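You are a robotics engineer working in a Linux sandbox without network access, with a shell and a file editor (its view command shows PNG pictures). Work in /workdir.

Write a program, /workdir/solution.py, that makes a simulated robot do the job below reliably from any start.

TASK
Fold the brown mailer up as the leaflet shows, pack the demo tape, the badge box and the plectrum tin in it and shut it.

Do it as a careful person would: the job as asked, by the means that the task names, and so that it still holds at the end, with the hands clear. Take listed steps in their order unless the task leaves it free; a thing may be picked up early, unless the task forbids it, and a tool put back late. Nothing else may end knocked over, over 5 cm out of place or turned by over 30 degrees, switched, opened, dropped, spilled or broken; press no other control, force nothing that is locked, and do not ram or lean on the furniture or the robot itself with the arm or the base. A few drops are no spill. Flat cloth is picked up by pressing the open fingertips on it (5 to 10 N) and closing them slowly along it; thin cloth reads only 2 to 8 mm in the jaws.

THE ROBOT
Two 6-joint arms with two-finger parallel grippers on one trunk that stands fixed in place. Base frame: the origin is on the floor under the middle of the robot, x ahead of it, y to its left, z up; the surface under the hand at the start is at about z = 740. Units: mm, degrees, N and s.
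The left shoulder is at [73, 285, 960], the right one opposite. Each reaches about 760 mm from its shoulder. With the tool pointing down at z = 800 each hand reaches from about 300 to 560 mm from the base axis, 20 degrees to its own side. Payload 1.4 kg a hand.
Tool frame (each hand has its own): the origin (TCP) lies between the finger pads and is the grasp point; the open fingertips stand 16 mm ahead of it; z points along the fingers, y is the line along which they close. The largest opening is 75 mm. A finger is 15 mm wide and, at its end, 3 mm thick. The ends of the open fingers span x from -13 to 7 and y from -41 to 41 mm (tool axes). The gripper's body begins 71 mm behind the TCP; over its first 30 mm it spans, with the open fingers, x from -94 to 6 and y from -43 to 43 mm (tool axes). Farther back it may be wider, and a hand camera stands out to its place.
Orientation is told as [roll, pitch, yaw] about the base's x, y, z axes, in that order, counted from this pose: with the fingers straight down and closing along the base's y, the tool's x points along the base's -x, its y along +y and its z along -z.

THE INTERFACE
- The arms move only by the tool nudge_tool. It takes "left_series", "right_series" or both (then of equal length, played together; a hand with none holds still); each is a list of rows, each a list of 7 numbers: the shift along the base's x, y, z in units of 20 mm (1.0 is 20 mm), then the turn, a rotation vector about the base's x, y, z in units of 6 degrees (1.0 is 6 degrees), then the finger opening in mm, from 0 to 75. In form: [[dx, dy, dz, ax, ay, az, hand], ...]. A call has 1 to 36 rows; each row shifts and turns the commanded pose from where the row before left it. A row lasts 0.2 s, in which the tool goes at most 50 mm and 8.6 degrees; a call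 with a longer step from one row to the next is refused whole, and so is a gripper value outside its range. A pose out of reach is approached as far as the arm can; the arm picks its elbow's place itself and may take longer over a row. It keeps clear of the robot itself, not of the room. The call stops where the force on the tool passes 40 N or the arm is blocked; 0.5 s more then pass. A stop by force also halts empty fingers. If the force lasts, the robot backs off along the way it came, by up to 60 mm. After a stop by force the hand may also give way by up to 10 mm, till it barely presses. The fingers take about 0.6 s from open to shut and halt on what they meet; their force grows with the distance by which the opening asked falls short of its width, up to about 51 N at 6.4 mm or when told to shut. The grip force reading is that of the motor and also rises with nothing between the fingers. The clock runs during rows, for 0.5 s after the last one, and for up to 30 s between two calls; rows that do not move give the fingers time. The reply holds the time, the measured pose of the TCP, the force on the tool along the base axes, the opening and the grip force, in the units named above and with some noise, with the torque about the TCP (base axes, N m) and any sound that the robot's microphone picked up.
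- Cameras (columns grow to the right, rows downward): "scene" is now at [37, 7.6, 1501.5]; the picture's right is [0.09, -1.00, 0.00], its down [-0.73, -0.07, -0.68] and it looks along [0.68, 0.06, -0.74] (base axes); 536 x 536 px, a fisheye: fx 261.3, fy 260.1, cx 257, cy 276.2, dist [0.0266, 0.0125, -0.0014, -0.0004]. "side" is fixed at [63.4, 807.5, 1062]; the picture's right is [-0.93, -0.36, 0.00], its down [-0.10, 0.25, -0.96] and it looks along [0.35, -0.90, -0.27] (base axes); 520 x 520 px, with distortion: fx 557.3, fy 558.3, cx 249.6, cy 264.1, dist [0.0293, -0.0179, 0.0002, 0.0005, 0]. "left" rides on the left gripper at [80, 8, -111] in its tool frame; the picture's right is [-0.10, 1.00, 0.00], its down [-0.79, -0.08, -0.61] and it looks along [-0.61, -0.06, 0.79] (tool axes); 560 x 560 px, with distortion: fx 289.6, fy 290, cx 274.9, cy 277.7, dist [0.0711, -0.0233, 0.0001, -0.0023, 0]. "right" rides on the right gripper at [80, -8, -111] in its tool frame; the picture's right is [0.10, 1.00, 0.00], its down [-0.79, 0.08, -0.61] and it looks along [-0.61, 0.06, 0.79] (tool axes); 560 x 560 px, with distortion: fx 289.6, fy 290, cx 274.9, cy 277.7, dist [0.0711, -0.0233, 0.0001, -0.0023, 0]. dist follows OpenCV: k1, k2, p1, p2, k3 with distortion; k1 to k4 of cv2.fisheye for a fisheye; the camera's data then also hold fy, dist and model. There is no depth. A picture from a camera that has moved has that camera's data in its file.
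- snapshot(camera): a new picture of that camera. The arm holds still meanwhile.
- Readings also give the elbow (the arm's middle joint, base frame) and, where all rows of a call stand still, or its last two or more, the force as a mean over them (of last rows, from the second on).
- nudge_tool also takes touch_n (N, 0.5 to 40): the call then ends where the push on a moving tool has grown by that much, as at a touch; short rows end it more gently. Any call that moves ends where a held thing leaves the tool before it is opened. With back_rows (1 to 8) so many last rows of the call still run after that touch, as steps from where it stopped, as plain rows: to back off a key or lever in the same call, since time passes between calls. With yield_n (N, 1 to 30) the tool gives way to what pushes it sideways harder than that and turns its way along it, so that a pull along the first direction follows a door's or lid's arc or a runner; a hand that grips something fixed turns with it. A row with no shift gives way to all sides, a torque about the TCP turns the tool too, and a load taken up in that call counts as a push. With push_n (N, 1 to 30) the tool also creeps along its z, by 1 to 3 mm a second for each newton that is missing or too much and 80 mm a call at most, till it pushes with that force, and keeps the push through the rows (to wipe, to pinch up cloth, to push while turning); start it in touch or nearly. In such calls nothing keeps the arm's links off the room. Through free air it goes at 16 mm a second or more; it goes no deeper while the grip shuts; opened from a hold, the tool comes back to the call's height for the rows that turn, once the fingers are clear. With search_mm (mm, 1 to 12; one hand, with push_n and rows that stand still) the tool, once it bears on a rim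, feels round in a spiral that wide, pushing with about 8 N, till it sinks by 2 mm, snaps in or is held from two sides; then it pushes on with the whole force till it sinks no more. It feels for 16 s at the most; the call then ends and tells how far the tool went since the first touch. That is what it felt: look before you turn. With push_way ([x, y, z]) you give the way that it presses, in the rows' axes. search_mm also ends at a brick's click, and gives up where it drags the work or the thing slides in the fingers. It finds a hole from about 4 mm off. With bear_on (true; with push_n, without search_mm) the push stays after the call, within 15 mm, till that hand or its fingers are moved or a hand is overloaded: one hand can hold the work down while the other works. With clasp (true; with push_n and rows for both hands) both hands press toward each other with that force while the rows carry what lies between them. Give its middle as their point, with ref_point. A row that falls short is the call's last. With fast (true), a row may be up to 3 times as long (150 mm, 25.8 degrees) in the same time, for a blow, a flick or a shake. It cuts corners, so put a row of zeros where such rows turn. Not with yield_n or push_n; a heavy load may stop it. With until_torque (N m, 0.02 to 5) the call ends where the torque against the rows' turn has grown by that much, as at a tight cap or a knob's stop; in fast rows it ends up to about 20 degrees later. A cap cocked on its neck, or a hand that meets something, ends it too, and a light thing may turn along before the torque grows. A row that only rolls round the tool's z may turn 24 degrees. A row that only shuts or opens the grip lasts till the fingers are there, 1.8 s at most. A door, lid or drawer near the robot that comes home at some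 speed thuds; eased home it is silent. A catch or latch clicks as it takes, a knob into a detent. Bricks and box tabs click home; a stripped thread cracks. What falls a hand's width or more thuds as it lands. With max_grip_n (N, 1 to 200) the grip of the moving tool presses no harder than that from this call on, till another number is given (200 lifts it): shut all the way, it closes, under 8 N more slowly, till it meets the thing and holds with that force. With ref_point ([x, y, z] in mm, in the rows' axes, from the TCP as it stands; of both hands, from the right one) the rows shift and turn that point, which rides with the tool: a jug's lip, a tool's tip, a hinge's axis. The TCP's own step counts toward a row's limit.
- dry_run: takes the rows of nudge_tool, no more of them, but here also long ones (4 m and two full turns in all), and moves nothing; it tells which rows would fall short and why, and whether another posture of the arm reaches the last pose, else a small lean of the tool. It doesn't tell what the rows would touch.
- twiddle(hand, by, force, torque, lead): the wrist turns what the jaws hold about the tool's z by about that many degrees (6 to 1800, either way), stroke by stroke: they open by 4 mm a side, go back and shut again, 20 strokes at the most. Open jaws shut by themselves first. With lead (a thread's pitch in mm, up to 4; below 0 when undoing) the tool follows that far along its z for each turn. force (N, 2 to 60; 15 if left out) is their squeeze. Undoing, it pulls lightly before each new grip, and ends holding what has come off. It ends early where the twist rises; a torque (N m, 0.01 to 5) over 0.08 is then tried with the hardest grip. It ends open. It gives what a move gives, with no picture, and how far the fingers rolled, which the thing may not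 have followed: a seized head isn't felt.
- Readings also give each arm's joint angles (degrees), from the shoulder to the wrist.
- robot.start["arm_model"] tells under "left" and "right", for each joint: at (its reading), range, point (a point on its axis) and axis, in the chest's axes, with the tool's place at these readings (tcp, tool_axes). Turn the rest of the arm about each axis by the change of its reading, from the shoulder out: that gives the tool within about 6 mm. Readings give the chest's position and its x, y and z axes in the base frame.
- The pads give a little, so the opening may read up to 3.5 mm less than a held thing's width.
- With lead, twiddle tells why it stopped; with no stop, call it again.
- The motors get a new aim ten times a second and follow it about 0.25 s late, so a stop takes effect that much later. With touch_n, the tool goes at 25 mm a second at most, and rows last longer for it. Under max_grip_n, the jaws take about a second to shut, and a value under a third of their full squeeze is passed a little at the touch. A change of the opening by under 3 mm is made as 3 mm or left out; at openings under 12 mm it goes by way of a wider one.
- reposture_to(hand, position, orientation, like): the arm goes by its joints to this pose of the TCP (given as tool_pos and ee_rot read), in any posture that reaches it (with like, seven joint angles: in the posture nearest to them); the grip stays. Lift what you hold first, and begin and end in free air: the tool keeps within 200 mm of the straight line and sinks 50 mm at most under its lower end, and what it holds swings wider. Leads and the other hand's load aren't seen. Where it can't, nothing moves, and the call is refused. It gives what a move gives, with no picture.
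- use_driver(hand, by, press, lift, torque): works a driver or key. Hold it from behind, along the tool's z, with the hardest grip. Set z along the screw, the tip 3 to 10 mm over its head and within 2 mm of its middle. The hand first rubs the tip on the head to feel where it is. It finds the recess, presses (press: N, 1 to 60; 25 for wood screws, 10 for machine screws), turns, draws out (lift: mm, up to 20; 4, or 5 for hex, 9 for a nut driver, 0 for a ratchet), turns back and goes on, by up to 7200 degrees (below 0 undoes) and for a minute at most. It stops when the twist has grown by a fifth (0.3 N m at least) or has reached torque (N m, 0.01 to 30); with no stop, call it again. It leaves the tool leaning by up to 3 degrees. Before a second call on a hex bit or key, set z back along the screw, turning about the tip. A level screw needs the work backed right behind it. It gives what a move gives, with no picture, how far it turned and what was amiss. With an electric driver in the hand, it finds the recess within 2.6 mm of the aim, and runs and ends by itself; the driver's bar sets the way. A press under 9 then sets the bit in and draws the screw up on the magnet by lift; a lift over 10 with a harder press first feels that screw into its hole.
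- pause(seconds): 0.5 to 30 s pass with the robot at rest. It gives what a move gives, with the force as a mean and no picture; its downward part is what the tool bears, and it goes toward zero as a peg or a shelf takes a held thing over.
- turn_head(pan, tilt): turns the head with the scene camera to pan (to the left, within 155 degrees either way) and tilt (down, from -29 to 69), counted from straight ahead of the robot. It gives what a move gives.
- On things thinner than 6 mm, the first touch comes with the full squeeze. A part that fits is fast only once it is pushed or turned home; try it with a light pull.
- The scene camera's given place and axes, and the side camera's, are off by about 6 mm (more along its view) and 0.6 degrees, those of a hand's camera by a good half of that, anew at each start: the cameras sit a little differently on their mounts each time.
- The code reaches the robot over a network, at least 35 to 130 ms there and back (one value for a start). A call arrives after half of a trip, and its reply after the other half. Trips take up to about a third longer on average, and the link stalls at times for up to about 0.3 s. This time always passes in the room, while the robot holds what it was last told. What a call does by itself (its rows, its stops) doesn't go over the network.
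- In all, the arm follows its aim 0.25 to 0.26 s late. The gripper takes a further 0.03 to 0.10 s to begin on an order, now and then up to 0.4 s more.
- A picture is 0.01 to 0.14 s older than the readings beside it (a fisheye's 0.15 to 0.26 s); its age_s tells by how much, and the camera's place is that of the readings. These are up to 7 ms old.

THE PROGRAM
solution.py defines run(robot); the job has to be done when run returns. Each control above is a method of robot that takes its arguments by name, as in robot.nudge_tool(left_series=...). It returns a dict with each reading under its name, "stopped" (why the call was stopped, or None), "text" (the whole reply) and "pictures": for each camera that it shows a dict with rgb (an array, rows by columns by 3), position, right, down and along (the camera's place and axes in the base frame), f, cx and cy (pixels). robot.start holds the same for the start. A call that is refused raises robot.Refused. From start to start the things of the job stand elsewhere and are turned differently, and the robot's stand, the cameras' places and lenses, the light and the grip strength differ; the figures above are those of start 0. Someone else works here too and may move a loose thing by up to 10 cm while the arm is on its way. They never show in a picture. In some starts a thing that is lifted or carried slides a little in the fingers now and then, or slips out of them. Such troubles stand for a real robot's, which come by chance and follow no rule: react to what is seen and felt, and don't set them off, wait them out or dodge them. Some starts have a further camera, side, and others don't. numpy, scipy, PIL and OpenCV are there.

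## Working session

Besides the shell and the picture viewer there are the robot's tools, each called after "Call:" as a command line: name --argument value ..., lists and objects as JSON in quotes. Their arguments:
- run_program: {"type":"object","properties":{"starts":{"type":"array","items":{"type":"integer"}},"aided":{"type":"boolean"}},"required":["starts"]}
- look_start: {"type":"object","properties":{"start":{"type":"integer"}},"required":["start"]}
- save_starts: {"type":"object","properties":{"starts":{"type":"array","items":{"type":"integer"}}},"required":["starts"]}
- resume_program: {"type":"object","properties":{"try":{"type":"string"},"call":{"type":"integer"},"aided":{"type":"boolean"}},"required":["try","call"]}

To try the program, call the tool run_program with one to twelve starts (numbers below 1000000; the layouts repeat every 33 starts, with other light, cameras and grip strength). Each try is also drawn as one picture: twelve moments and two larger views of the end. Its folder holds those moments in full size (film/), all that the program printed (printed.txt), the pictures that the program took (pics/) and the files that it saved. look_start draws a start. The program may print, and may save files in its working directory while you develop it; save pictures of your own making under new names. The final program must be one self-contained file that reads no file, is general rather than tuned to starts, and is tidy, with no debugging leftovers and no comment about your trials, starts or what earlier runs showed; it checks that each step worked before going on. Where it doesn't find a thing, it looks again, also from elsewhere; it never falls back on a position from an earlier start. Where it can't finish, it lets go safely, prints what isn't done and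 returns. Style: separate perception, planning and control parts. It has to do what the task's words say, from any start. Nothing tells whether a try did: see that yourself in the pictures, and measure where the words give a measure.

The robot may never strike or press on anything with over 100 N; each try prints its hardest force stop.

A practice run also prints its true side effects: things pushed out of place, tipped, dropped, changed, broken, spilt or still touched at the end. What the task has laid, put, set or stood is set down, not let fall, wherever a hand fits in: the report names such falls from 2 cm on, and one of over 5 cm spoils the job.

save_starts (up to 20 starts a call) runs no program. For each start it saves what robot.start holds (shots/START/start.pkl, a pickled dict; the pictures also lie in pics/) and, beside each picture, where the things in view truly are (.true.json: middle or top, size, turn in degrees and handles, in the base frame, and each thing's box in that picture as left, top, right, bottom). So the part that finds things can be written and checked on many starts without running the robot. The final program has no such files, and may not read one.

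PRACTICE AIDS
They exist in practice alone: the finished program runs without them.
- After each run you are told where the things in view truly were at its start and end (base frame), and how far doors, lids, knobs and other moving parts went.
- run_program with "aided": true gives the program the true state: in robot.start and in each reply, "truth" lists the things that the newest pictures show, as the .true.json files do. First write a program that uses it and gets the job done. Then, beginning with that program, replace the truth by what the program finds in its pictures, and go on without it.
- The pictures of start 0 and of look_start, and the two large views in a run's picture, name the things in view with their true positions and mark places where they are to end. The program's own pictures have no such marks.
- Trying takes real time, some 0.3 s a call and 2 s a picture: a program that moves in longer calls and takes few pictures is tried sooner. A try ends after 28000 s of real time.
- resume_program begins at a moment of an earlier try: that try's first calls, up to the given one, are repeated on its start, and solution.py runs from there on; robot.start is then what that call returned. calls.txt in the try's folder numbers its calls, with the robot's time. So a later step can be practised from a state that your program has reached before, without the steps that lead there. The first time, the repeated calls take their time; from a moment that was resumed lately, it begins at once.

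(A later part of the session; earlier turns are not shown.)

```bash
cd /workdir && cat src/c_plan.py | sed -n 380,740p
```

```text
        self.fold = [self.held(angle, upright).but(rows=1) for angle in np.linspace(max(now, 15), 152, 21)[1:]]
        self.ease = [self.held(angle, upright).but(rows=1) for angle in np.linspace(152, 95, 9)[1:]]
        self.leave = [self.ease[-1].but(opening=30, rows=3), self.ease[-1].but(70 * UP, rows=None)]

    def held(self, angle, wall_angle, y=105):
        c, n = cos_sin(self.lean)
        s, t = self.side, self.toward_wall
        shape = self.mailer.bent({self.ear: angle, self.wall: wall_angle})
        return Way(*shape.pinch(self.ear, (120 * s, y * t), (s * n, t * c), (s * t, 0)))


def side_tool(mailer, side, outward, frontward):
    """Orientation for work on a side wall: leaning out and toward the front, the camera toward the front."""
    front = mailer.way('base', 0, -1)
    upright = leaning(frontward, front, mailer.way('base', 0, 0, 1))
    return tool_axes(leaning(outward, mailer.way('base', side, 0), upright), front)


class SideFold:
    """One hand tips the mailer by its far side so that the other gets under a side flap.

    That hand rolls the flap over the ears, takes the doubled wall between its fingers and pushes its tabs home.
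    A tight grip brings them over their slots, but they only go in once it has eased.
    The first hand keeps the back wall just short of upright: leaning in, it would bar the flap's way.
    """

    def __init__(self, mailer, side):
        self.mailer, self.side = mailer, side
        self.anchor = self.far_side(mailer)
        upright = mailer.bent({'back': 88})
        self.tip_up = [self.far_side(upright).but(force=-5 * UP, rows=5),
                       self.far_side(upright.tipped(('outer', -side), 9)).but(
                           force=-2 * UP, torque=0.1 * mailer.way('base', 0, -side), rows=4)]
        self.set_down = [self.far_side(upright).but(rows=4),
                         self.far_side(upright).but(force=-12 * UP, at=mailer.at('base', -87 * side, 52), rows=5)]
        self.approach = [self.under(275, 80, opening=0)]
        self.scoop = [self.under(262, 22), self.under(255, 14, step=8), self.under(217, 14, step=15)]
        push, roll, astride = self.push, self.roll, self.astride
        self.pad = pad_toward(side_tool(mailer, side, 0, 18), mailer.way('base', -side, 0))
        self.fold = [[push(20, 12, 55, 0.5, -5, 18), push(42, 15, 50, 1, 5, 25), push(66, 16, 38, 1.2, 15, 35),
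                      push(85, 22, 25, 1.2, opening=56, pad=self.pad, rows=6)],
                     [push(89, 48, 16, 1.5, pad=self.pad), push(89, 70, 10, 2.5, pad=self.pad)],
                     [roll(3, 42, 6, 4), roll(20, 42, 3, 1), roll(40, 44), roll(58, 50)]]
        if mailer.angles['top', side] + mailer.angles['inner', side] > 50:
            self.take_curled(mailer.angles['outer', side])
        self.gather, self.squeeze = [astride(24, 26, 1)], [astride(34, 0)]
        self.leave = [astride(17, 0), astride(18, 30), astride(95, 30, rows=None)]

    def ease(self, opening):
        return [self.astride(28, opening, rows=2)]

    def push_home(self, opening):
        return [self.astride(18, opening, 12)], [self.astride(17, opening, 24)]

    def take_curled(self, outer):
        """A flap that has been rolled and has sprung back is taken between the open fingers and stood up."""
        def behind(angle, height, gap=0, force=0):
            shape, wall = self.mailer.bent({('outer', self.side): angle}), ('outer', self.side)
            return Way(shape.at(wall, (90.5 + height) * self.side, 22, -CARD / 2 - gap),
                       side_tool(shape, self.side, 90 - angle, 45), 75, force * shape.way(wall, 0, 0, 1),
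                       pad=-self.pad, step=10)

        self.tip_up, self.approach, self.scoop = self.tip_up[:1], [behind(outer, 130, 10)], [behind(outer, 64, 10)]
        self.fold = [[behind(angle, 60, 0, 2) for angle in np.linspace(outer, 89, 4)], self.fold[-1][1:]]

    def far_side(self, mailer):
        s = -self.side
        if mailer.angles['inner', s] > 60:
            return Way(mailer.at('base', 87.3 * s, -5, 42), side_tool(mailer, s, 0, 20))
        c, n = cos_sin(28)
        return Way(*mailer.bent({('back ear', s): 90}).pinch(('back ear', s), (117 * s, 105), (s * n, c), (s, 0)))

    def under(self, x, height, **how):
        return Way(self.mailer.at('base', x * self.side, -5, height), side_tool(self.mailer, self.side, 55, 18), **how)

    def push(self, outer, curl, outward, force, y=22, frontward=45, **how):
        """A finger on the inner wall; curl is the sum of the angles of the two creases above the outer wall."""
        s, top = self.side, min(0.7 * curl, 70)
        shape = self.mailer.bent({('outer', s): outer, ('top', s): top, ('inner', s): curl - top})
        return Way(shape.at(('inner', s), 215.5 * s, y, -CARD), side_tool(shape, s, outward, frontward),
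                   force=force * shape.way(('inner', s), 0, 0, 1), **how)

    def roll(self, dip, radius, outward=0, gap=0):
        """One finger on the inner wall as it dips into the box, the other behind the outer wall."""
        c, n = cos_sin(dip)
        x = 84.5 - radius * c - CARD / 2 * n
        return Way(self.mailer.at('base', x * self.side, 22, 76 - radius * n + CARD / 2 * c),
                   side_tool(self.mailer, self.side, outward, 45), 92 + gap - x, -3 * c * UP, pad=self.pad, rows=3)

    def dipped(self, pad):
        """Whether the finger on the inner wall, which now is at this place, has got into the box."""
        return self.mailer.local(pad)[2] < 58

    def astride(self, height, opening, force=0, rows=3):
        x = 91.8 - max(opening, 9) / 2
        return Way(self.mailer.at('base', x * self.side, 22, height), side_tool(self.mailer, self.side, 0, 45), opening,
                   -force * UP, at=self.mailer.at('base', 87 * self.side, -40, 75), rows=rows)


class WallHold:
    """A hand takes a finished side wall from the front, draws the box to its station and holds it down."""
    STATION = box_station(425)

    def __init__(self, box, side, as_stop):
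        """With as_stop the hand stands where the lid, or the lid's wing on this side, comes up against it."""
        self.result, lean = box.placed(*self.STATION), 24 if as_stop and box.angles['wing', side] < 60 else 52
        first, last = (Way(m.at('base', 87.3 * side, -12, 56), side_tool(m, side, 0, lean)) for m in (box, self.result))
        away = 45 * (UP + self.result.way('base', 0, -1))
        self.approach = [first.but(away, opening=45), first.but(step=15)]
        self.take = [first.but(opening=0, rows=3)]
        self.hold = [last.but(step=12), last.but(force=-14 * UP, at=self.result.at('base', 72 * side, 0, 48), rows=5)]
        self.leave = [last.but(rows=3), last.but(opening=45, rows=3), last.but(away)]


def lid_tool(box, side, lid):
    """Orientation that comes at the lid from one side, in its plane."""
    c, n = cos_sin(68)
    shape = box.bent({'lid': lid})
    return tool_axes(shape.way('lid', side * n, c), shape.way('lid', side * c, -n))


class LidLift:
    """The shut fingers get behind the lid, which lies back, and push it over till it stays nearly upright."""

    def __init__(self, box, side, top):
        R = lid_tool(box, side, 0)

        def behind(angle, force):
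            shape = box.bent({'lid': angle})
            return Way(shape.at('lid', 98 * side, 192, -5), R, force=force * shape.way('lid', 0, 0, 1), rows=2)

        self.approach = [Way(box.at('base', 180 * side, 140, 130), R, 0), Way(box.at('base', 170 * side, 140, 100), R),
                         Way(box.at('base', 98 * side, 140, 100), R)]
        self.push = [behind(-45, 0.5), behind(-30, 1.5), behind(-15, 1.8), behind(2, 1.8), behind(top, 2)]
        self.leave = [behind(top - 12, 1), behind(top - 27, 0)]
        self.leave.append(self.leave[-1].but(box.way('base', 80 * side, 0), rows=None))


class WingFold:
    """One finger swings a wing of the lid forward; the other comes behind the lid, and they squeeze the wing over.

    The lid gives way till it leans on the other hand, at about the angle STOP.
    """
    STOP = 11

    def __init__(self, box, side):
        lid = box.angles['lid']
        R = lid_tool(box, side, max(lid + 5, -3))
        pad = pad_toward(R, box.way('lid', 0, 0, 1))

        def at(x, z, opening=62, wing=0, force=0.0, give=0, rows=None):
            shape = box.bent({('wing', side): wing, 'lid': lid + give * (self.STOP - lid)})
            return Way(shape.at('lid', x * side, 186, z), R, opening, force * shape.way(('wing', side), 0, 0, 1),
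                       pad=pad, rows=rows)

        if box.angles['wing', side] < 35:
            self.approach = [at(172, -15), at(126, -12)]
            swing = [at(126, 0, 62, 0, 0.5, 0, 2), at(122, 20, 62, 25, 1.5, 1, 4), at(111, 35, 62, 50, 2.5, 1, 3),
                     at(95, 40, 62, 70, 3, 0.7, 2), at(79, 39, 62, 88, 3.5, 0.3, 2)]
        else:
            self.approach = [at(172, 34), at(130, 34)]
            swing = [at(79, 36, 62, 88, 1, rows=5)]
        self.fold = [swing, [at(60, 31, 42, 120, 4, rows=4)], [at(52, 17, 21, 150, 3, rows=4)],
                     [at(52, 7, 10, 165, 1.5, rows=3)]]
        self.leave = [at(60, 31, 42, 120, 1, rows=4), at(80, 40, rows=3), at(110, 40), at(172, 40)]


class FlapFold:
    """A hand takes the tuck flap by its faces and bends it forward."""

    def __init__(self, box, side):
        self.box, self.side = box, side
        grip = self.held(0, 18)
        around = Way(self.held(box.angles['lid'], box.angles['flap']).p, grip.R)
        self.approach = [around.back(55, opening=70), around.but(step=15)]
        self.take = [grip.but(opening=0, rows=5)]
        self.fold = [[self.bend(*key)] for key in ((-8, 50), (-20, 80), (-30, 100), (-40, 116))]
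        self.ease = [self.held(-30, 90), self.held(-20, 68)]

    def held(self, lid, flap):
        c, n = cos_sin(31)
        shape = self.box.bent({'lid': lid, 'flap': flap})
        return Way(*shape.pinch('flap', (30 * self.side, 268), (self.side * n, c), (self.side, 0)))

    def bend(self, lid, flap):
        """The grip at these angles, with the load that both creases take there."""
        shape = self.box.bent({'lid': lid, 'flap': flap})
        flap_moment = 0.0035 * min(flap, 20 + 0.344 * flap)
        lid_moment = 0.0037 * max(lid - self.box.angles['lid'], 0.344 * lid - 20)
        return self.held(lid, flap).but(force=(lid_moment - flap_moment) / 0.11 * shape.way('lid', 0, 0, 1),
                                        torque=flap_moment * shape.way('base', 1, 0),
                                        at=shape.at('lid', 20 * self.side, 239))


class Closing:
    """The open fingers straddle the lid's edge: one curls the flap in behind the front wall, one presses the lid down.

    The other hand bears on the far side wall's top meanwhile, with the notch between its fingertips.
    """

    def __init__(self, box, side):
        self.box, self.side = box, side
        notch = Way(box.at('base', -89 * side, -15, 69), side_tool(box, -side, 55, 45))
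        self.hold = [notch.back(60, opening=16), notch.back(14), notch.but(2 * UP, step=5),
                     notch.but(force=-18 * UP, rows=3)]
        self.unhold = [notch.but(rows=2), notch.back(60), notch.back(60).but(box.way('base', -90 * side, 0, 60))]
        self.pad = pad_toward(self.tool(0), box.way('base', 0, -1))
        lid, flap = box.angles['lid'], box.angles['flap']
        on_flap, on_lid = self.on_flap, self.on_lid
        tilt = max(range(14, 45, 5), key=lambda t: min(leeway(HAND_AT[side], on_flap(lid, flap, t, gap=30)), 15))
        self.approach = [on_flap(lid, flap, tilt, gap=30), on_flap(lid, flap, tilt, 0.5, step=8)]
        keys = ((min(lid + 9, 5), flap + 8, tilt - 2), (20, flap + 10, 3), (32, flap + 8, -5), (41, flap + 8))
        self.swing = [[on_flap(*key, down=1.5, step=12)] for key in keys if key[0] > lid]
        self.tuck = [[on_flap(*key[:2], down=2.2, inward=key[2], rows=3)]
                     for key in ((41, 85, 0.8), (42, 100, 1.7), (45, 114, 2.5), (53, 115, 2.5), (60, 115, 2.5))]
        self.tuck += [[on_lid(68, 17, 51, 3)], [on_lid(76, 5, 54, 3.5)]]
        self.spread = [on_lid(78, 2, 75, 3.5)]
        self.press = [[on_lid(90, 2, 75, 5)], [on_lid(90, 2, 75, 8)]]
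        self.leave = [on_lid(90, 2, 75, 0), on_lid(90, 2, 75, 0).but(70 * UP, rows=7)]

    def tool(self, frontward):
        own_side = self.box.way('base', self.side, 0)
        return tool_axes(leaning(28, own_side, leaning(frontward, self.box.way('base', 0, -1))), own_side)

    def contacts(self, lid, flap, gap=0):
        shape, x = self.box.bent({'lid': lid, 'flap': flap}), -12 * self.side
        return shape.at('flap', x, 285, -CARD / 2 - gap), shape.at('lid', x, 193, -CARD / 2)

    def on_flap(self, lid, flap, frontward=None, down=0.0, inward=0.0, gap=0, **how):
        """The front finger on the flap. Without frontward the other one lies on the lid."""
        front, rear = self.contacts(lid, flap, gap)
        opening = 75
        if frontward is None:
            frontward, opening = lid - 90 + flap / 2, min(np.linalg.norm(front - rear), 75)
        return Way(front, self.tool(frontward), opening, self.box.way('base', 0, inward, -down), pad=self.pad, **how)

    def on_lid(self, lid, frontward, opening, down):
        return Way(self.contacts(lid, 0)[1], self.tool(frontward), opening, -down * UP, pad=-self.pad, rows=3)


@dataclass
class Berth:
    """A thing's place in the box, and the grip in which a hand takes it there."""
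    hand: str
    spot: tuple
    yaw: float
    lean: float
    opening: float

    def item(self, name, box):
        return Item(name, box.at('base', *self.spot, CARD / 2), box.yaw + self.yaw)


BERTHS = {BADGE: Berth('right', (29, -16), 90, 15, 58), TIN: Berth('right', (-30, -15), 90, 15, 50),
          TAPE: Berth('left', (0, 31), 0, 18, 27)}


def grip_on(item, turn, lean):
    """Fingertip pose on a thing, with the camera and the wrist's lean toward its heading plus turn."""
    toward = rot_z(item.yaw + turn)[:, 0]
    height = item.size[2] - (22 if item.name == TAPE else 12) + max(abs(lean) - 20, 0) / 8
    return Way(item.foot + height * UP, tool_axes(leaning(lean, toward), toward))


class Carry:
    """A thing is looked at, taken, carried low and level, and set down."""

    def __init__(self, hand, item, goal, turn, lean):
        self.hand, self.item, self.goal, self.turn, self.lean = hand, item, goal, turn, lean
        self.grip, self.place = grip_on(item, turn, lean), grip_on(goal, turn, lean)
        self.width = item.size[0 if turn % 180 else 1]
        tilt = rotation(30 * (item.name == TAPE) * rot_z(item.yaw)[:, 0])
        self.looks = [self.grip.but(R=tilt @ self.grip.R, opening=75).back(distance) for distance in (85, 42)]
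        self.take = [self.grip.but(30 * UP, step=15), self.grip.but(step=8)]
        self.height, self.pace = (16, 14) if item.name == TAPE else (32, 22)
        self.lift = [self.grip.but(self.height * UP, step=10)]
        self.track = self.level_track(self.place)
        self.lower = [self.place.but(12 * UP, step=15), self.place.but(step=5), self.place.but(force=-UP, rows=2)]
        self.leave = [self.place.but(opening=75, rows=4), self.place.but(80 * UP, step=20)]

    def level_track(self, end):
        turn = wrap(self.goal.yaw - self.item.yaw)
        return [Way(self.grip.p + share * (end.p - self.grip.p) + self.height * UP, rot_z(share * turn) @ self.grip.R,
                    step=self.pace) for share in (1 / 3, 2 / 3, 1)]

    def way_back(self, here):
        """From a place on the way to where the thing stood."""
        path = [*self.lift, *self.track]
        nearest = min(range(len(path)), key=lambda k: np.linalg.norm(path[k].p - here.p))
        return [here.raised(path[nearest].p[2]), *path[nearest::-1], self.grip.but(step=6)]

    def from_place(self, item):
        """The same carry, of the thing as it has been seen from close by."""
        return Carry(self.hand, item, self.goal, self.turn, self.lean)

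    def leeway(self):
        sight = min(sight_past_stand(look, self.item) for look in self.looks)
        return min(leeway(self.hand, *self.looks, *self.take, *self.track, self.place, self.leave[-1]), sight)


class Packing(Carry):
    """A carry that ends in the box. It comes in over the side wall, in front of the lid's wings."""

    def __init__(self, item, box):
        berth, self.box = BERTHS[item.name], box
        super().__init__(berth.hand, item, berth.item(item.name, box), 180, berth.lean)
        lane = self.place.but(box.way('base', 0, -20 - berth.spot[1]))
        beside = lane.but(box.way('base', -225 * SIDE[berth.hand] - berth.spot[0], 0))
        self.track = [*self.level_track(beside), beside.but(105 * UP, step=20), lane.but(105 * UP, step=20),
                      self.place.but(92 * UP, step=15)]
        self.leave = [self.place.but(opening=berth.opening, rows=4), self.place.but(110 * UP, step=15)]
        self.exit = [lane.but(130 * UP), beside.but(140 * UP)]

    def from_place(self, item):
        return Packing(item, self.box)


def plan_packing(item, box):
    """The easier way of packing a thing from where it stands, or None. The tape's label stays toward the robot."""
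    flips = (0,) if item.name == TAPE else (0, 180)
    plan = max((Packing(replace(item, yaw=item.yaw + flip), box) for flip in flips), key=Carry.leeway)
    return plan if plan.leeway() > 5 else None


def out_of_the_way(item, swept):
    """Whether a thing stands clear of the points that the mailer sweeps, and of where the hands work on it."""
    gap = cKDTree(swept[:, :2]).query(item.at(ITEM_POINTS)[:, :2])[0].min()
    return gap > 45 and abs(item.foot[1]) > 450


def parking_spots(item, others, swept):
    """Places at the table's end from which a thing can be packed later, the nearest first."""
    side, box = SIDE[BERTHS[item.name].hand], Mailer(*WallHold.STATION)
    yaws = (-45, -65, -25) if item.name == TAPE else (0, -30)
    spots = [Item(item.name, vec(x, y * side, TABLE), yaw) for x in range(355, 540, 36) for y in (470, 535)
             for yaw in yaws]
    spots = [spot for spot in spots if all(np.linalg.norm(spot.foot - other.foot) > 92 for other in others)
             and out_of_the_way(spot, swept) and plan_packing(spot, box)]
    return sorted(spots, key=lambda spot: np.linalg.norm(spot.foot - item.foot))


def plan_parking(item, spots, room):
    """The easiest carry of a thing to one of the spots, or None."""
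    hand, best, best_rating = BERTHS[item.name].hand, None, -np.inf
    turns, flips = ((0, 180), (0,)) if item.name == TAPE else ((0, 90, 180, 270), (0, 180))
    for turn, lean in itertools.product(turns, (0, 15, -15, 30, -28, 45)):
        grip = grip_on(item, turn, lean)
        if leeway(hand, grip) < 3:
            continue
        crowded = max(4 - room.clearance(hand, grip.but(10 * UP), 75), 0)
        for (rank, spot), flip in itertools.product(enumerate(spots[:6]), flips):
            plan = Carry(hand, item, replace(spot, yaw=spot.yaw + flip), turn, lean)
            free = plan.leeway()
            rating = min(free, 20) - abs(lean) / 10 - 4 * (turn % 180 > 0) - rank / 2 - 2 * crowded
            if free > 3 and rating > best_rating:
                best, best_rating = plan, rating
    return best
```

```bash
cd /workdir && cat src/d_control.py dev/hook.py sm.sh lg.sh; cat tools/items.py
```

```text
# ======================================================================================
# Control: from ways to rows of commands, and from replies to poses and pictures
# ======================================================================================


class Trouble(Exception):
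    """Something did not go as planned."""


@dataclass
class Aim:
    """What an arm is asked for in one row. p and R are the true pose of the TCP, q the readings that give it."""
    p: np.ndarray
    R: np.ndarray
    q: np.ndarray
    flanks: np.ndarray
    opening: float
    load: np.ndarray
    command: tuple


def finger_point(pad, opening):
    return TIP + (0, pad * opening / 2, 0)


class Arm:
    """One arm. Its joints are soft and sticky, so its commands lead the aim by what friction and load take up."""
    FRICTION = vec(0.23, 0.74, 0.5, 0.36, 0.46, 0.36)
    STIFFNESS = vec(85, 85, 85, 11, 11, 11)

    def __init__(self, hand, start):
        self.hand, self.errors, self.in_step = hand, ArmErrors(hand), True
        self.read(start)
        camera, (p, R) = Camera(start['pictures'][hand]), self.pose
        self.mount, self.axes = (camera.pos - p) @ R, R.T @ camera.R
        self.aim = Aim(p, R, self.q, np.zeros(6), self.width, np.zeros(6), self.pose)
        self.rebase()

    def read(self, reply):
        turn = Rotation.from_euler('xyz', reply[self.hand + '_ee_rot'], degrees=True).as_matrix()
        self.pose = vec(*reply[self.hand + '_tool_pos']), turn @ TOOL_DOWN
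        self.q = inverse(self.hand, *self.pose, stretch=True)
        self.width = reply[self.hand + '_width']

    def rebase(self):
        """Take the pose that the arm stands in as its aim, with no load."""
        p, R = self.errors.true_pose(self.q, self.aim.flanks)
        self.aim = replace(self.aim, p=p, R=R, q=self.q, load=np.zeros(6))

    def get_in_step(self):
        """A stop leaves the robot's command some mm off ours. How far shows at the end of a move through free air."""
        if not self.in_step:
            (p, R), (aimed_p, aimed_R), command = self.pose, forward(self.hand, self.aim.q), self.aim.command
            self.aim = replace(self.aim, command=(command[0] + p - aimed_p, R @ aimed_R.T @ command[1]))
            self.in_step = True

    def finger(self, pad=0):
        """Where the fingertips, or one of them, truly are."""
        p, R = self.errors.true_pose(self.q, self.aim.flanks)
        return p + R @ finger_point(pad, self.width)

    def here(self):
        return Way(self.aim.p + self.aim.R @ TIP, self.aim.R, self.aim.opening)

    def balls(self):
        balls = arm_balls(self.hand, self.q, self.width)
        balls[:, :3] += self.errors.true_pose(self.q, self.aim.flanks)[0] - self.pose[0]
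        return balls

    def shot(self, camera):
        R = camera.R @ self.axes.T
        q = inverse(self.hand, camera.pos - R @ self.mount, R, stretch=True)
        return Shot(self.hand, camera, q, self.aim.flanks, self.mount, self.axes)

    def plan(self, ways):
        """The aims of the rows that lead through these ways."""
        aims, lead = [self.aim], np.zeros(6)
        for way in ways:
            first = aims[-1]
            last_opening = first.opening if way.opening is None else way.opening
            lever = ZERO if way.at is None else way.at - way.p
            last_load = np.r_[way.force, way.torque + np.cross(lever, way.force) / 1000]
            start, turn = first.p + first.R @ finger_point(way.pad, first.opening), rotvec_of(way.R @ first.R.T)
            count = way.rows or 1 + int(max(np.linalg.norm(way.p - start) / way.step, np.linalg.norm(turn) / 7.5))
            for share in np.arange(1, count + 1) / count:
                opening = first.opening + share * (last_opening - first.opening) if way.pad else last_opening
                point, R = finger_point(way.pad, opening), rotation(share * turn) @ first.R
                p, load = start + share * (way.p - start) - R @ point, first.load + share * (last_load - first.load)
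                motion = (self.errors.readings_for(p, R, aims[-1].flanks) - aims[-1].q) / 0.15
                flanks, lead = np.clip(aims[-1].flanks + motion, -1, 1), np.clip(lead + motion, -1, 1)
                q = self.errors.readings_for(p, R, flanks)
                give = np.degrees(joint_torques(self.hand, q, load[:3], load[3:], point) / self.STIFFNESS)
                command = np.clip(q + self.FRICTION * lead + give, JOINT_RANGE[:, 0] + 1.5, JOINT_RANGE[:, 1] - 1.5)
                reached = self.errors.true_pose(np.clip(q, *JOINT_RANGE.T), flanks)[0]
                if np.linalg.norm(reached - p) > 15:
                    raise Trouble(f'the {self.hand} hand does not reach {np.round(p)}')
                aims.append(Aim(p, R, q, flanks, opening, load, forward(self.hand, command)))
        return aims[1:]

    def in_short_steps(self, aims):
        """These aims with more put between, so that no row is longer than the robot takes."""
        steps, (p, R) = [], self.aim.command
        for aim in aims:
            shift, turn = aim.command[0] - p, rotvec_of(aim.command[1] @ R.T)
            count = 1 + int(max(np.linalg.norm(shift) / 49.5, np.linalg.norm(turn) / 8.55))
            steps += [replace(aim, command=(p + shift * k / count, rotation(turn * k / count) @ R))
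                      for k in range(1, count + 1)]
            p, R = aim.command
        return steps

    def rows(self, aims):
        commands = [self.aim.command] + [aim.command for aim in aims]
        return [np.r_[(p - before) / 20, rotvec_of(R @ turned.T) / 6, np.clip(aim.opening, 0, 75)].tolist()
                for (before, turned), (p, R), aim in zip(commands, commands[1:], aims)]


class Body:
    """The robot: both arms, the head's camera and the microphone."""
    MOST_ROWS = 36

    def __init__(self, robot):
        self.robot = robot
        self.arms = {hand: Arm(hand, robot.start) for hand in SIDE}
        self.head_pose, self.table_edge, self.tints, self.clicks = None, 0, {}, 0

    def call(self, control, **arguments):
        try:
            reply = getattr(self.robot, control)(**arguments)
        except self.robot.Refused as refusal:
            raise Trouble(f'{control} was refused: {refusal}') from None
        self.clicks += reply['text'].count('click')
        if 'left_tool_pos' in reply:
            for arm in self.arms.values():
                arm.read(reply)
        return reply

    def move(self, ways, settle=1, carrying=False, **options):
        """Play the ways of one hand or both, and stand for some rows at the end.

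        Card that shifts in the jaws halts a call as if it had left them; unless a thing is carried, the move goes on.
        """
        todo = {hand: self.arms[hand].plan(series) for hand, series in ways.items()}
        for _ in range(20):
            todo = {hand: self.arms[hand].in_short_steps(aims) for hand, aims in todo.items()}
            length, settle = max(map(len, todo.values())) + settle, 0
            todo = {hand: aims + aims[-1:] * (length - len(aims)) for hand, aims in todo.items()}
            series = {hand + '_series': self.arms[hand].rows(aims[:self.MOST_ROWS]) for hand, aims in todo.items()}
            resting = {hand: arm.pose for hand, arm in self.arms.items() if hand not in todo}
            reply = self.call('nudge_tool', **series, **options)
            stopped = reply['stopped'] or ('a pose is out of reach' if 'out of reach' in reply['text'] else '')
            row = re.search(r'row (\d+)', stopped)
            played = min(int(row[1]) if row else self.MOST_ROWS, length)
            for hand, aims in todo.items():
                self.arms[hand].aim = aims[played - 1]
            todo = {hand: aims[played:] for hand, aims in todo.items()}
            if stopped:
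                todo = {hand: todo.get(hand) or [arm.aim] for hand, arm in self.arms.items()}
                for hand, arm in self.arms.items():
                    arm.aim, arm.in_step = replace(arm.aim, command=resting.get(hand, arm.pose)), False
                if carrying or 'held thing' not in stopped:
                    break
            elif played == length:
                return
        for arm in self.arms.values():
            arm.rebase()
        raise Trouble(stopped)

    def wait(self, seconds):
        self.call('pause', seconds=seconds)

    def camera(self, name):
        """A new picture, at the pose that the robot gives for its camera."""
        return Camera(self.call('snapshot', camera=name)['pictures'][name], self.tints.get(name))

    def view(self, name):
        """A new picture, at its camera's true pose and with the arms and the floor masked."""
        camera = self.camera(name)
        if name in self.arms:
            camera = camera.posed(*self.arms[name].errors.camera_pose(self.arms[name].shot(camera)))
        elif self.head_pose:
            camera = camera.posed(*self.head_pose)
        for arm in self.arms.values():
            camera.hide(arm.balls())
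        camera.hide_floor(self.table_edge)
        return camera


# ---------------------------------------------------------------- development hook
import pickle,builtins,time,glob,inspect,traceback,types
np.set_printoptions(precision=1,suppress=True,linewidth=200)
_LOG=open('log.txt','w')
def print(*a,**k): builtins.print(*a,**k,file=_LOG,flush=True)
NAMES={'front':'front wall','back':'back wall','lid':'lid','flap':'tuck flap'}
for s_,n_ in ((1,'right'),(-1,'left')):
    for k_,v_ in {'front ear':'front ear','back ear':'back ear','outer':'outer wall','top':'wall top','inner':'inner wall','wing':'lid wing'}.items(): NAMES[k_,s_]=n_+' '+v_
def short(k): return k if isinstance(k,str) else k[0].replace('front ','f').replace('back ','b')+'+-'[k[1]<0]
I=lambda v:'('+','.join('%.0f'%x for x in v)+')'
FINE=False
H=types.SimpleNamespace(n=0,T={},seen=set(),off=np.zeros(3),shown={},clock=0,looks=[],states=[],job=None,text='',t0=time.time(),used=[])
def truth():
    t=H.T['brown mailer']; m=Mailer(t['centre'][0]+H.off[0],t['centre'][1]+H.off[1],t['yaw']+H.off[2],{k:H.T[n]['now'] for k,n in NAMES.items() if n in H.T})
    if t['tilt']>15: m=m.bent({'base':-t['tilt']}); m=m.placed(*(2*m.pos-m.at('base',0,0))[:2],m.yaw)
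    return m
def changes():
    if not H.T: return ''
    m=truth(); t=H.T['brown mailer']; a={short(k):round(v,1) if FINE and k in ('back','front') else round(v) for k,v in m.angles.items()}
    a['@']='%d,%d,%d'%(*t['centre'][:2],t['yaw'])+(' T%d'%t['tilt'] if t['tilt'] else '')
    for n in SIZES:
        if n in H.T: u=H.T[n]; a[n[:3]]='%d,%d,%d,%d'%(*u['centre'],u['yaw'])+(',T%d'%u['tilt'] if u['tilt'] else '')
    old,H.shown=H.shown,a
    return ' '.join(f'{k}={v}' for k,v in a.items() if old.get(k,0)!=v)
def caller():
    fs=[f for f in inspect.stack(0) if isinstance(f.frame.f_locals.get('self'),Job) and f.function not in ('play','visit','bear_down','<lambda>','<dictcomp>')]
    if not fs: return ''
    src=SRC[fs[0].lineno-1]; k=re.findall(r'(?:stroke|plan|hold)\.(?!hand)(\w+)',src)
    return k[-1] if k else fs[0].function
try: SRC=open(__file__).read().split('\n')
except Exception: SRC=['']*5000
_call=Body.call
def call(self,control,**kw):
    r=_call(self,control,**kw); H.n+=1; H.clock=r.get('clock',H.clock)
    for t in r.get('truth',[]): H.T[t['name'].replace('brown mailer ','')]=t
    H.text+=' '.join(l[-100:] for l in r['text'].split('\n') if 'reach' in l or 'heard' in l)+(' <%s>'%r['stopped'][:110] if r['stopped'] else '')
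    if 'left_force' in r: H.r=r
    return r
Body.call=call
_move=Body.move
def move(self,ways,*a,**kw):
    H.text=''
    try: _move(self,ways,*a,**kw)
    finally:
        c=caller(); ch=changes()
        big=any(np.linalg.norm(self.arms[h].finger(w[-1].pad)-w[-1].p)>4.5 for h,w in ways.items()) and H.job.body.head_pose
        if c!='pose_both' and H.job.body.head_pose or ch or H.text or big:
            m=truth() if H.T else H.job.mailer or Mailer(0,0,0); out=[]
            for h,w in ways.items():
                arm=self.arms[h]; p=arm.finger(w[-1].pad); R=arm.errors.true_pose(arm.q,arm.aim.flanks)[1]
                out.append(f"{h[0]}{I(m.local(p))} F{I(H.r[h+'_force']@m.R)} e{I((p-w[-1].p)@m.R)} r{I(rotvec_of(R@w[-1].R.T)@m.R)} w{arm.width:.1f}")
            print(H.n,c,*(out if c!='pose_both' or big else []),ch,H.text)
Body.move=move
_view=Body.view
def view(self,name):
    cam=_view(self,name); cam.meta=dict(n=H.n,name=name,pos=cam.pos,R=cam.R,tint=cam.tint,balls=np.vstack([a.balls() for a in self.arms.values()])); return cam
Body.view=view
plain=lambda m:(*m.pos[:2],m.yaw,dict(m.angles))
def keep(**k):
    H.looks.append(k); pickle.dump(H.looks,open('looks.pkl','wb'))
_read=read_mailer
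def read_mailer(guesses,cameras,ranges,*a,**kw):
    t0=time.process_time(); fit=_read(guesses,cameras,ranges,*a,**kw); f=fit.mailer; c=caller(); line=f'{H.n} {c.upper()} {fit.matched}/{fit.expected}={fit.share:.2f} {time.process_time()-t0:.1f}s'
    if not H.T:
        keep(kind=c,guesses=[plain(g) for g in guesses],ranges=ranges,cams=[k.meta for k in cameras],truth=None,got=plain(f))
        print(line,I((*f.pos[:2],f.yaw)),*[f'{short(k)}={f.angles[k]:.0f}' for k in ranges]); return fit
    m=truth(); d=(f.pos-m.pos)[:2]; dy=wrap(f.yaw-m.yaw); da={k:f.angles[k]-m.angles[k] for k in PANELS}
    keep(kind=c,guesses=[plain(g) for g in guesses],ranges=ranges,cams=[k.meta for k in cameras],truth=plain(m),got=plain(f))
    bad=np.linalg.norm(d)>7 or abs(dy)>4 or fit.share<FAIR_FIT or any(abs(da[k])>14 for k in ranges if k[0] not in ('top','inner'))
    print(line,'d',I((*d,dy)),*[f'{short(k)}{v:+.0f}' for k,v in da.items() if k in ranges or abs(v)>6],'FIX'*bool(bad and FIX)+'BAD'*bool(bad and not FIX),changes())
    if bad and FIX: fit=Fit(m,fit.cameras,fit.information,100,100)
    return fit
_find=find_item
def find_item(cam,name,near=None,**kw):
    it=_find(cam,name,near,**kw); t=H.T.get(name); keep(kind='item',name=name,cams=[cam.meta],truth=t,off=H.off,near=near)
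    if t:
        true=Item(name,vec(t['centre'][0]+H.off[0],t['centre'][1]+H.off[1],TABLE),t['yaw'])
        print(H.n,'ITEM',name,cam.meta['name'],'none' if it is None else I((*(it.foot-true.foot)[:2],wrap(it.yaw-true.yaw,360 if name==TAPE else 180))),changes())
        if it is None and FIX and near is not None and not t['tilt']: it=true; print('FIX')
    else: print(H.n,'ITEM',name,cam.meta['name'],'none' if it is None else I((*it.foot[:2],it.yaw)))
    return it
_inbox=seen_in_box
def seen_in_box(cam,name,box):
    s=_inbox(cam,name,box); t=H.T.get(name); keep(kind='inbox',name=name,cams=[cam.meta],truth=t,off=H.off,box=plain(box))
    if t:
        m=truth(); l=m.local(vec(*t['centre'])+(*H.off[:2],0)); inside=bool((abs(l[:2])<(84,55)).all()); print(H.n,'INBOX',name,s,I(l),round(wrap(t['yaw']-m.yaw,180)),t['tilt'],'FIX'*(s!=inside and FIX))
        if FIX: s=inside
    else: print(H.n,'INBOX',name,s)
    return s
_cal=calibrate
def calibrate(blank,shots):
    e,b,c=_cal(blank,shots)
    if H.T: H.off=np.zeros(3); m=truth(); H.off=vec(*(b.pos-m.pos)[:2],0)
    print(H.n,'CAL',c,H.off,*[f"{h} {x.terms['zero']} {x.terms['shift']}" for h,x in e.items()]); return e,b,c
def freeze(job,i):
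    arms={h:dict(change=np.concatenate(list(a.errors.terms.values()))-ArmErrors.TYPICAL,aim=dict(vars(a.aim)),rest={k:getattr(a,k) for k in ('mount','axes','pose','q','width','in_step')}) for h,a in job.arms.items()}
    H.states.append(dict(n=H.n,clock=H.clock,step=job.steps()[i][0],mailer=job.mailer and plain(job.mailer),items={n:(t.foot,t.yaw) for n,t in job.items.items()},side=job.side,locked=set(job.locked),head=job.body.head_pose,edge=job.body.table_edge,tints=dict(job.body.tints),arms=arms,T=dict(H.T),off=H.off))
    pickle.dump(H.states,open('steps.pkl','wb'))
def thaw(robot):
    real=robot.start; job=Job(types.SimpleNamespace(start=pickle.load(open('/workdir/shots/0/start.pkl','rb')))); job.body.robot=robot
    f,S=min(((f,s) for f in sorted(glob.glob('/workdir/runs/'+RESUME+'*/steps.pkl')) for s in pickle.load(open(f,'rb'))),key=lambda k:abs(k[1]['clock']-real['clock'])+sum(np.linalg.norm(k[1]['arms'][h]['rest']['pose'][0]-real[h+'_tool_pos']) for h in SIDE))
    job.mailer=Mailer(*S['mailer']); job.items={n:Item(n,*t) for n,t in S['items'].items()}; job.side=S['side']; job.locked=S['locked']; job.body.head_pose=S['head']; job.body.table_edge=S.get('edge',0); job.body.tints=S['tints']
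    for h,a in job.arms.items(): d=S['arms'][h]; a.errors=ArmErrors(h,d['change']); a.aim=Aim(**d['aim']); vars(a).update(d['rest'])
    H.n,H.T,H.off=S['n'],S['T'],S['off']; print('resumed',f,S['step']); return job,[n for n,_ in job.steps()].index(S['step'])
def run(robot):
    job,first=thaw(robot) if robot.start.get('clock',1)>0 else (Job(robot),0); H.job=job
    try:
        for i,(name,step) in enumerate(job.steps()):
            if i<first: continue
            freeze(job,i); print(f'== {H.n} {name} sim {H.clock:.0f} real {time.time()-H.t0:.0f}'+f' edge {job.body.table_edge}'*(i==1))
            if name==STOP: break
            step()
        else: print('ALL DONE')
    except Trouble as e: print('GIVING UP',name,e)
    except Exception: print('CRASH',traceback.format_exc())
    job.stand_clear(); job.body.view('scene'); H.shown={}; print('END',changes(),f'sim {H.clock:.0f} real {time.time()-H.t0:.0f}')
# usage: sh sm.sh run
for d in /workdir/runs/$1_start*; do echo "--- ${d##*/}"; awk '/^==/{s=$2" "$3" "$4" "$5" "$6} /Starting|GIVING|CRASH|FIX|BAD|ALL DONE/{print "["s"]",substr($0,1,120)} /^END/{print}' $d/log.txt | sed -E 's/ (fear|bear|outer)[+-]=90//g; s/; the comm.*//' | cut -c1-230; done
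# usage: sh lg.sh run start 'from pattern' [lines]
sed -n "/$3/,\$p" /workdir/runs/$1_start$2/log.txt | sed -E 's/ (fear|bear)[+-]\+[0-9]+//g; s/-0([,)])/0\1/g; s/; the commanded pose.*//' | sed -E "s/ (dem|bad|ple)=[-0-9,T]+/${5:+&}/g" | cut -c1-170 | head -${4:-40}
exec(open('/workdir/tools/lib.py').read())
def cam_of(run,meta):
    snaps=[int(l.split()[0]) for l in open(f'/workdir/runs/{run}/calls.txt') if 'snapshot' in l]
    fs=sorted((f for f in glob.glob(f'/workdir/runs/{run}/pics/*.png') if '/000_' not in f),key=lambda f:int(f.split('/')[-1].split('_')[0]))
    f=fs[::-1][snaps[::-1].index(meta['n'])]; assert meta['name'] in f
    c=Camera(loadpic(f),meta['tint']).posed(meta['pos'],meta['R']); c.hide(meta['balls']); return c
if __name__=='__main__':
    run=sys.argv[1]; ims=[]
    for L in pickle.load(open(f'/workdir/runs/{run}/looks.pkl','rb')):
        if L['kind']=='item' and L['cams'][0]['n'] in map(int,sys.argv[2:]):
            c=cam_of(run,L['cams'][0]); im=np.clip(c.rgb*(200/np.percentile(c.bright,95)),0,255).astype(np.uint8)
            for b in colour_blobs(c,L['name']): cv2.polylines(im,[np.int32(b)],True,(255,0,255),1)
            print(find_item(c,L['name'],L['near']),L['truth'] and L['truth']['centre']); ims.append(im)
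    grid(ims,min(len(ims),3),500)
```

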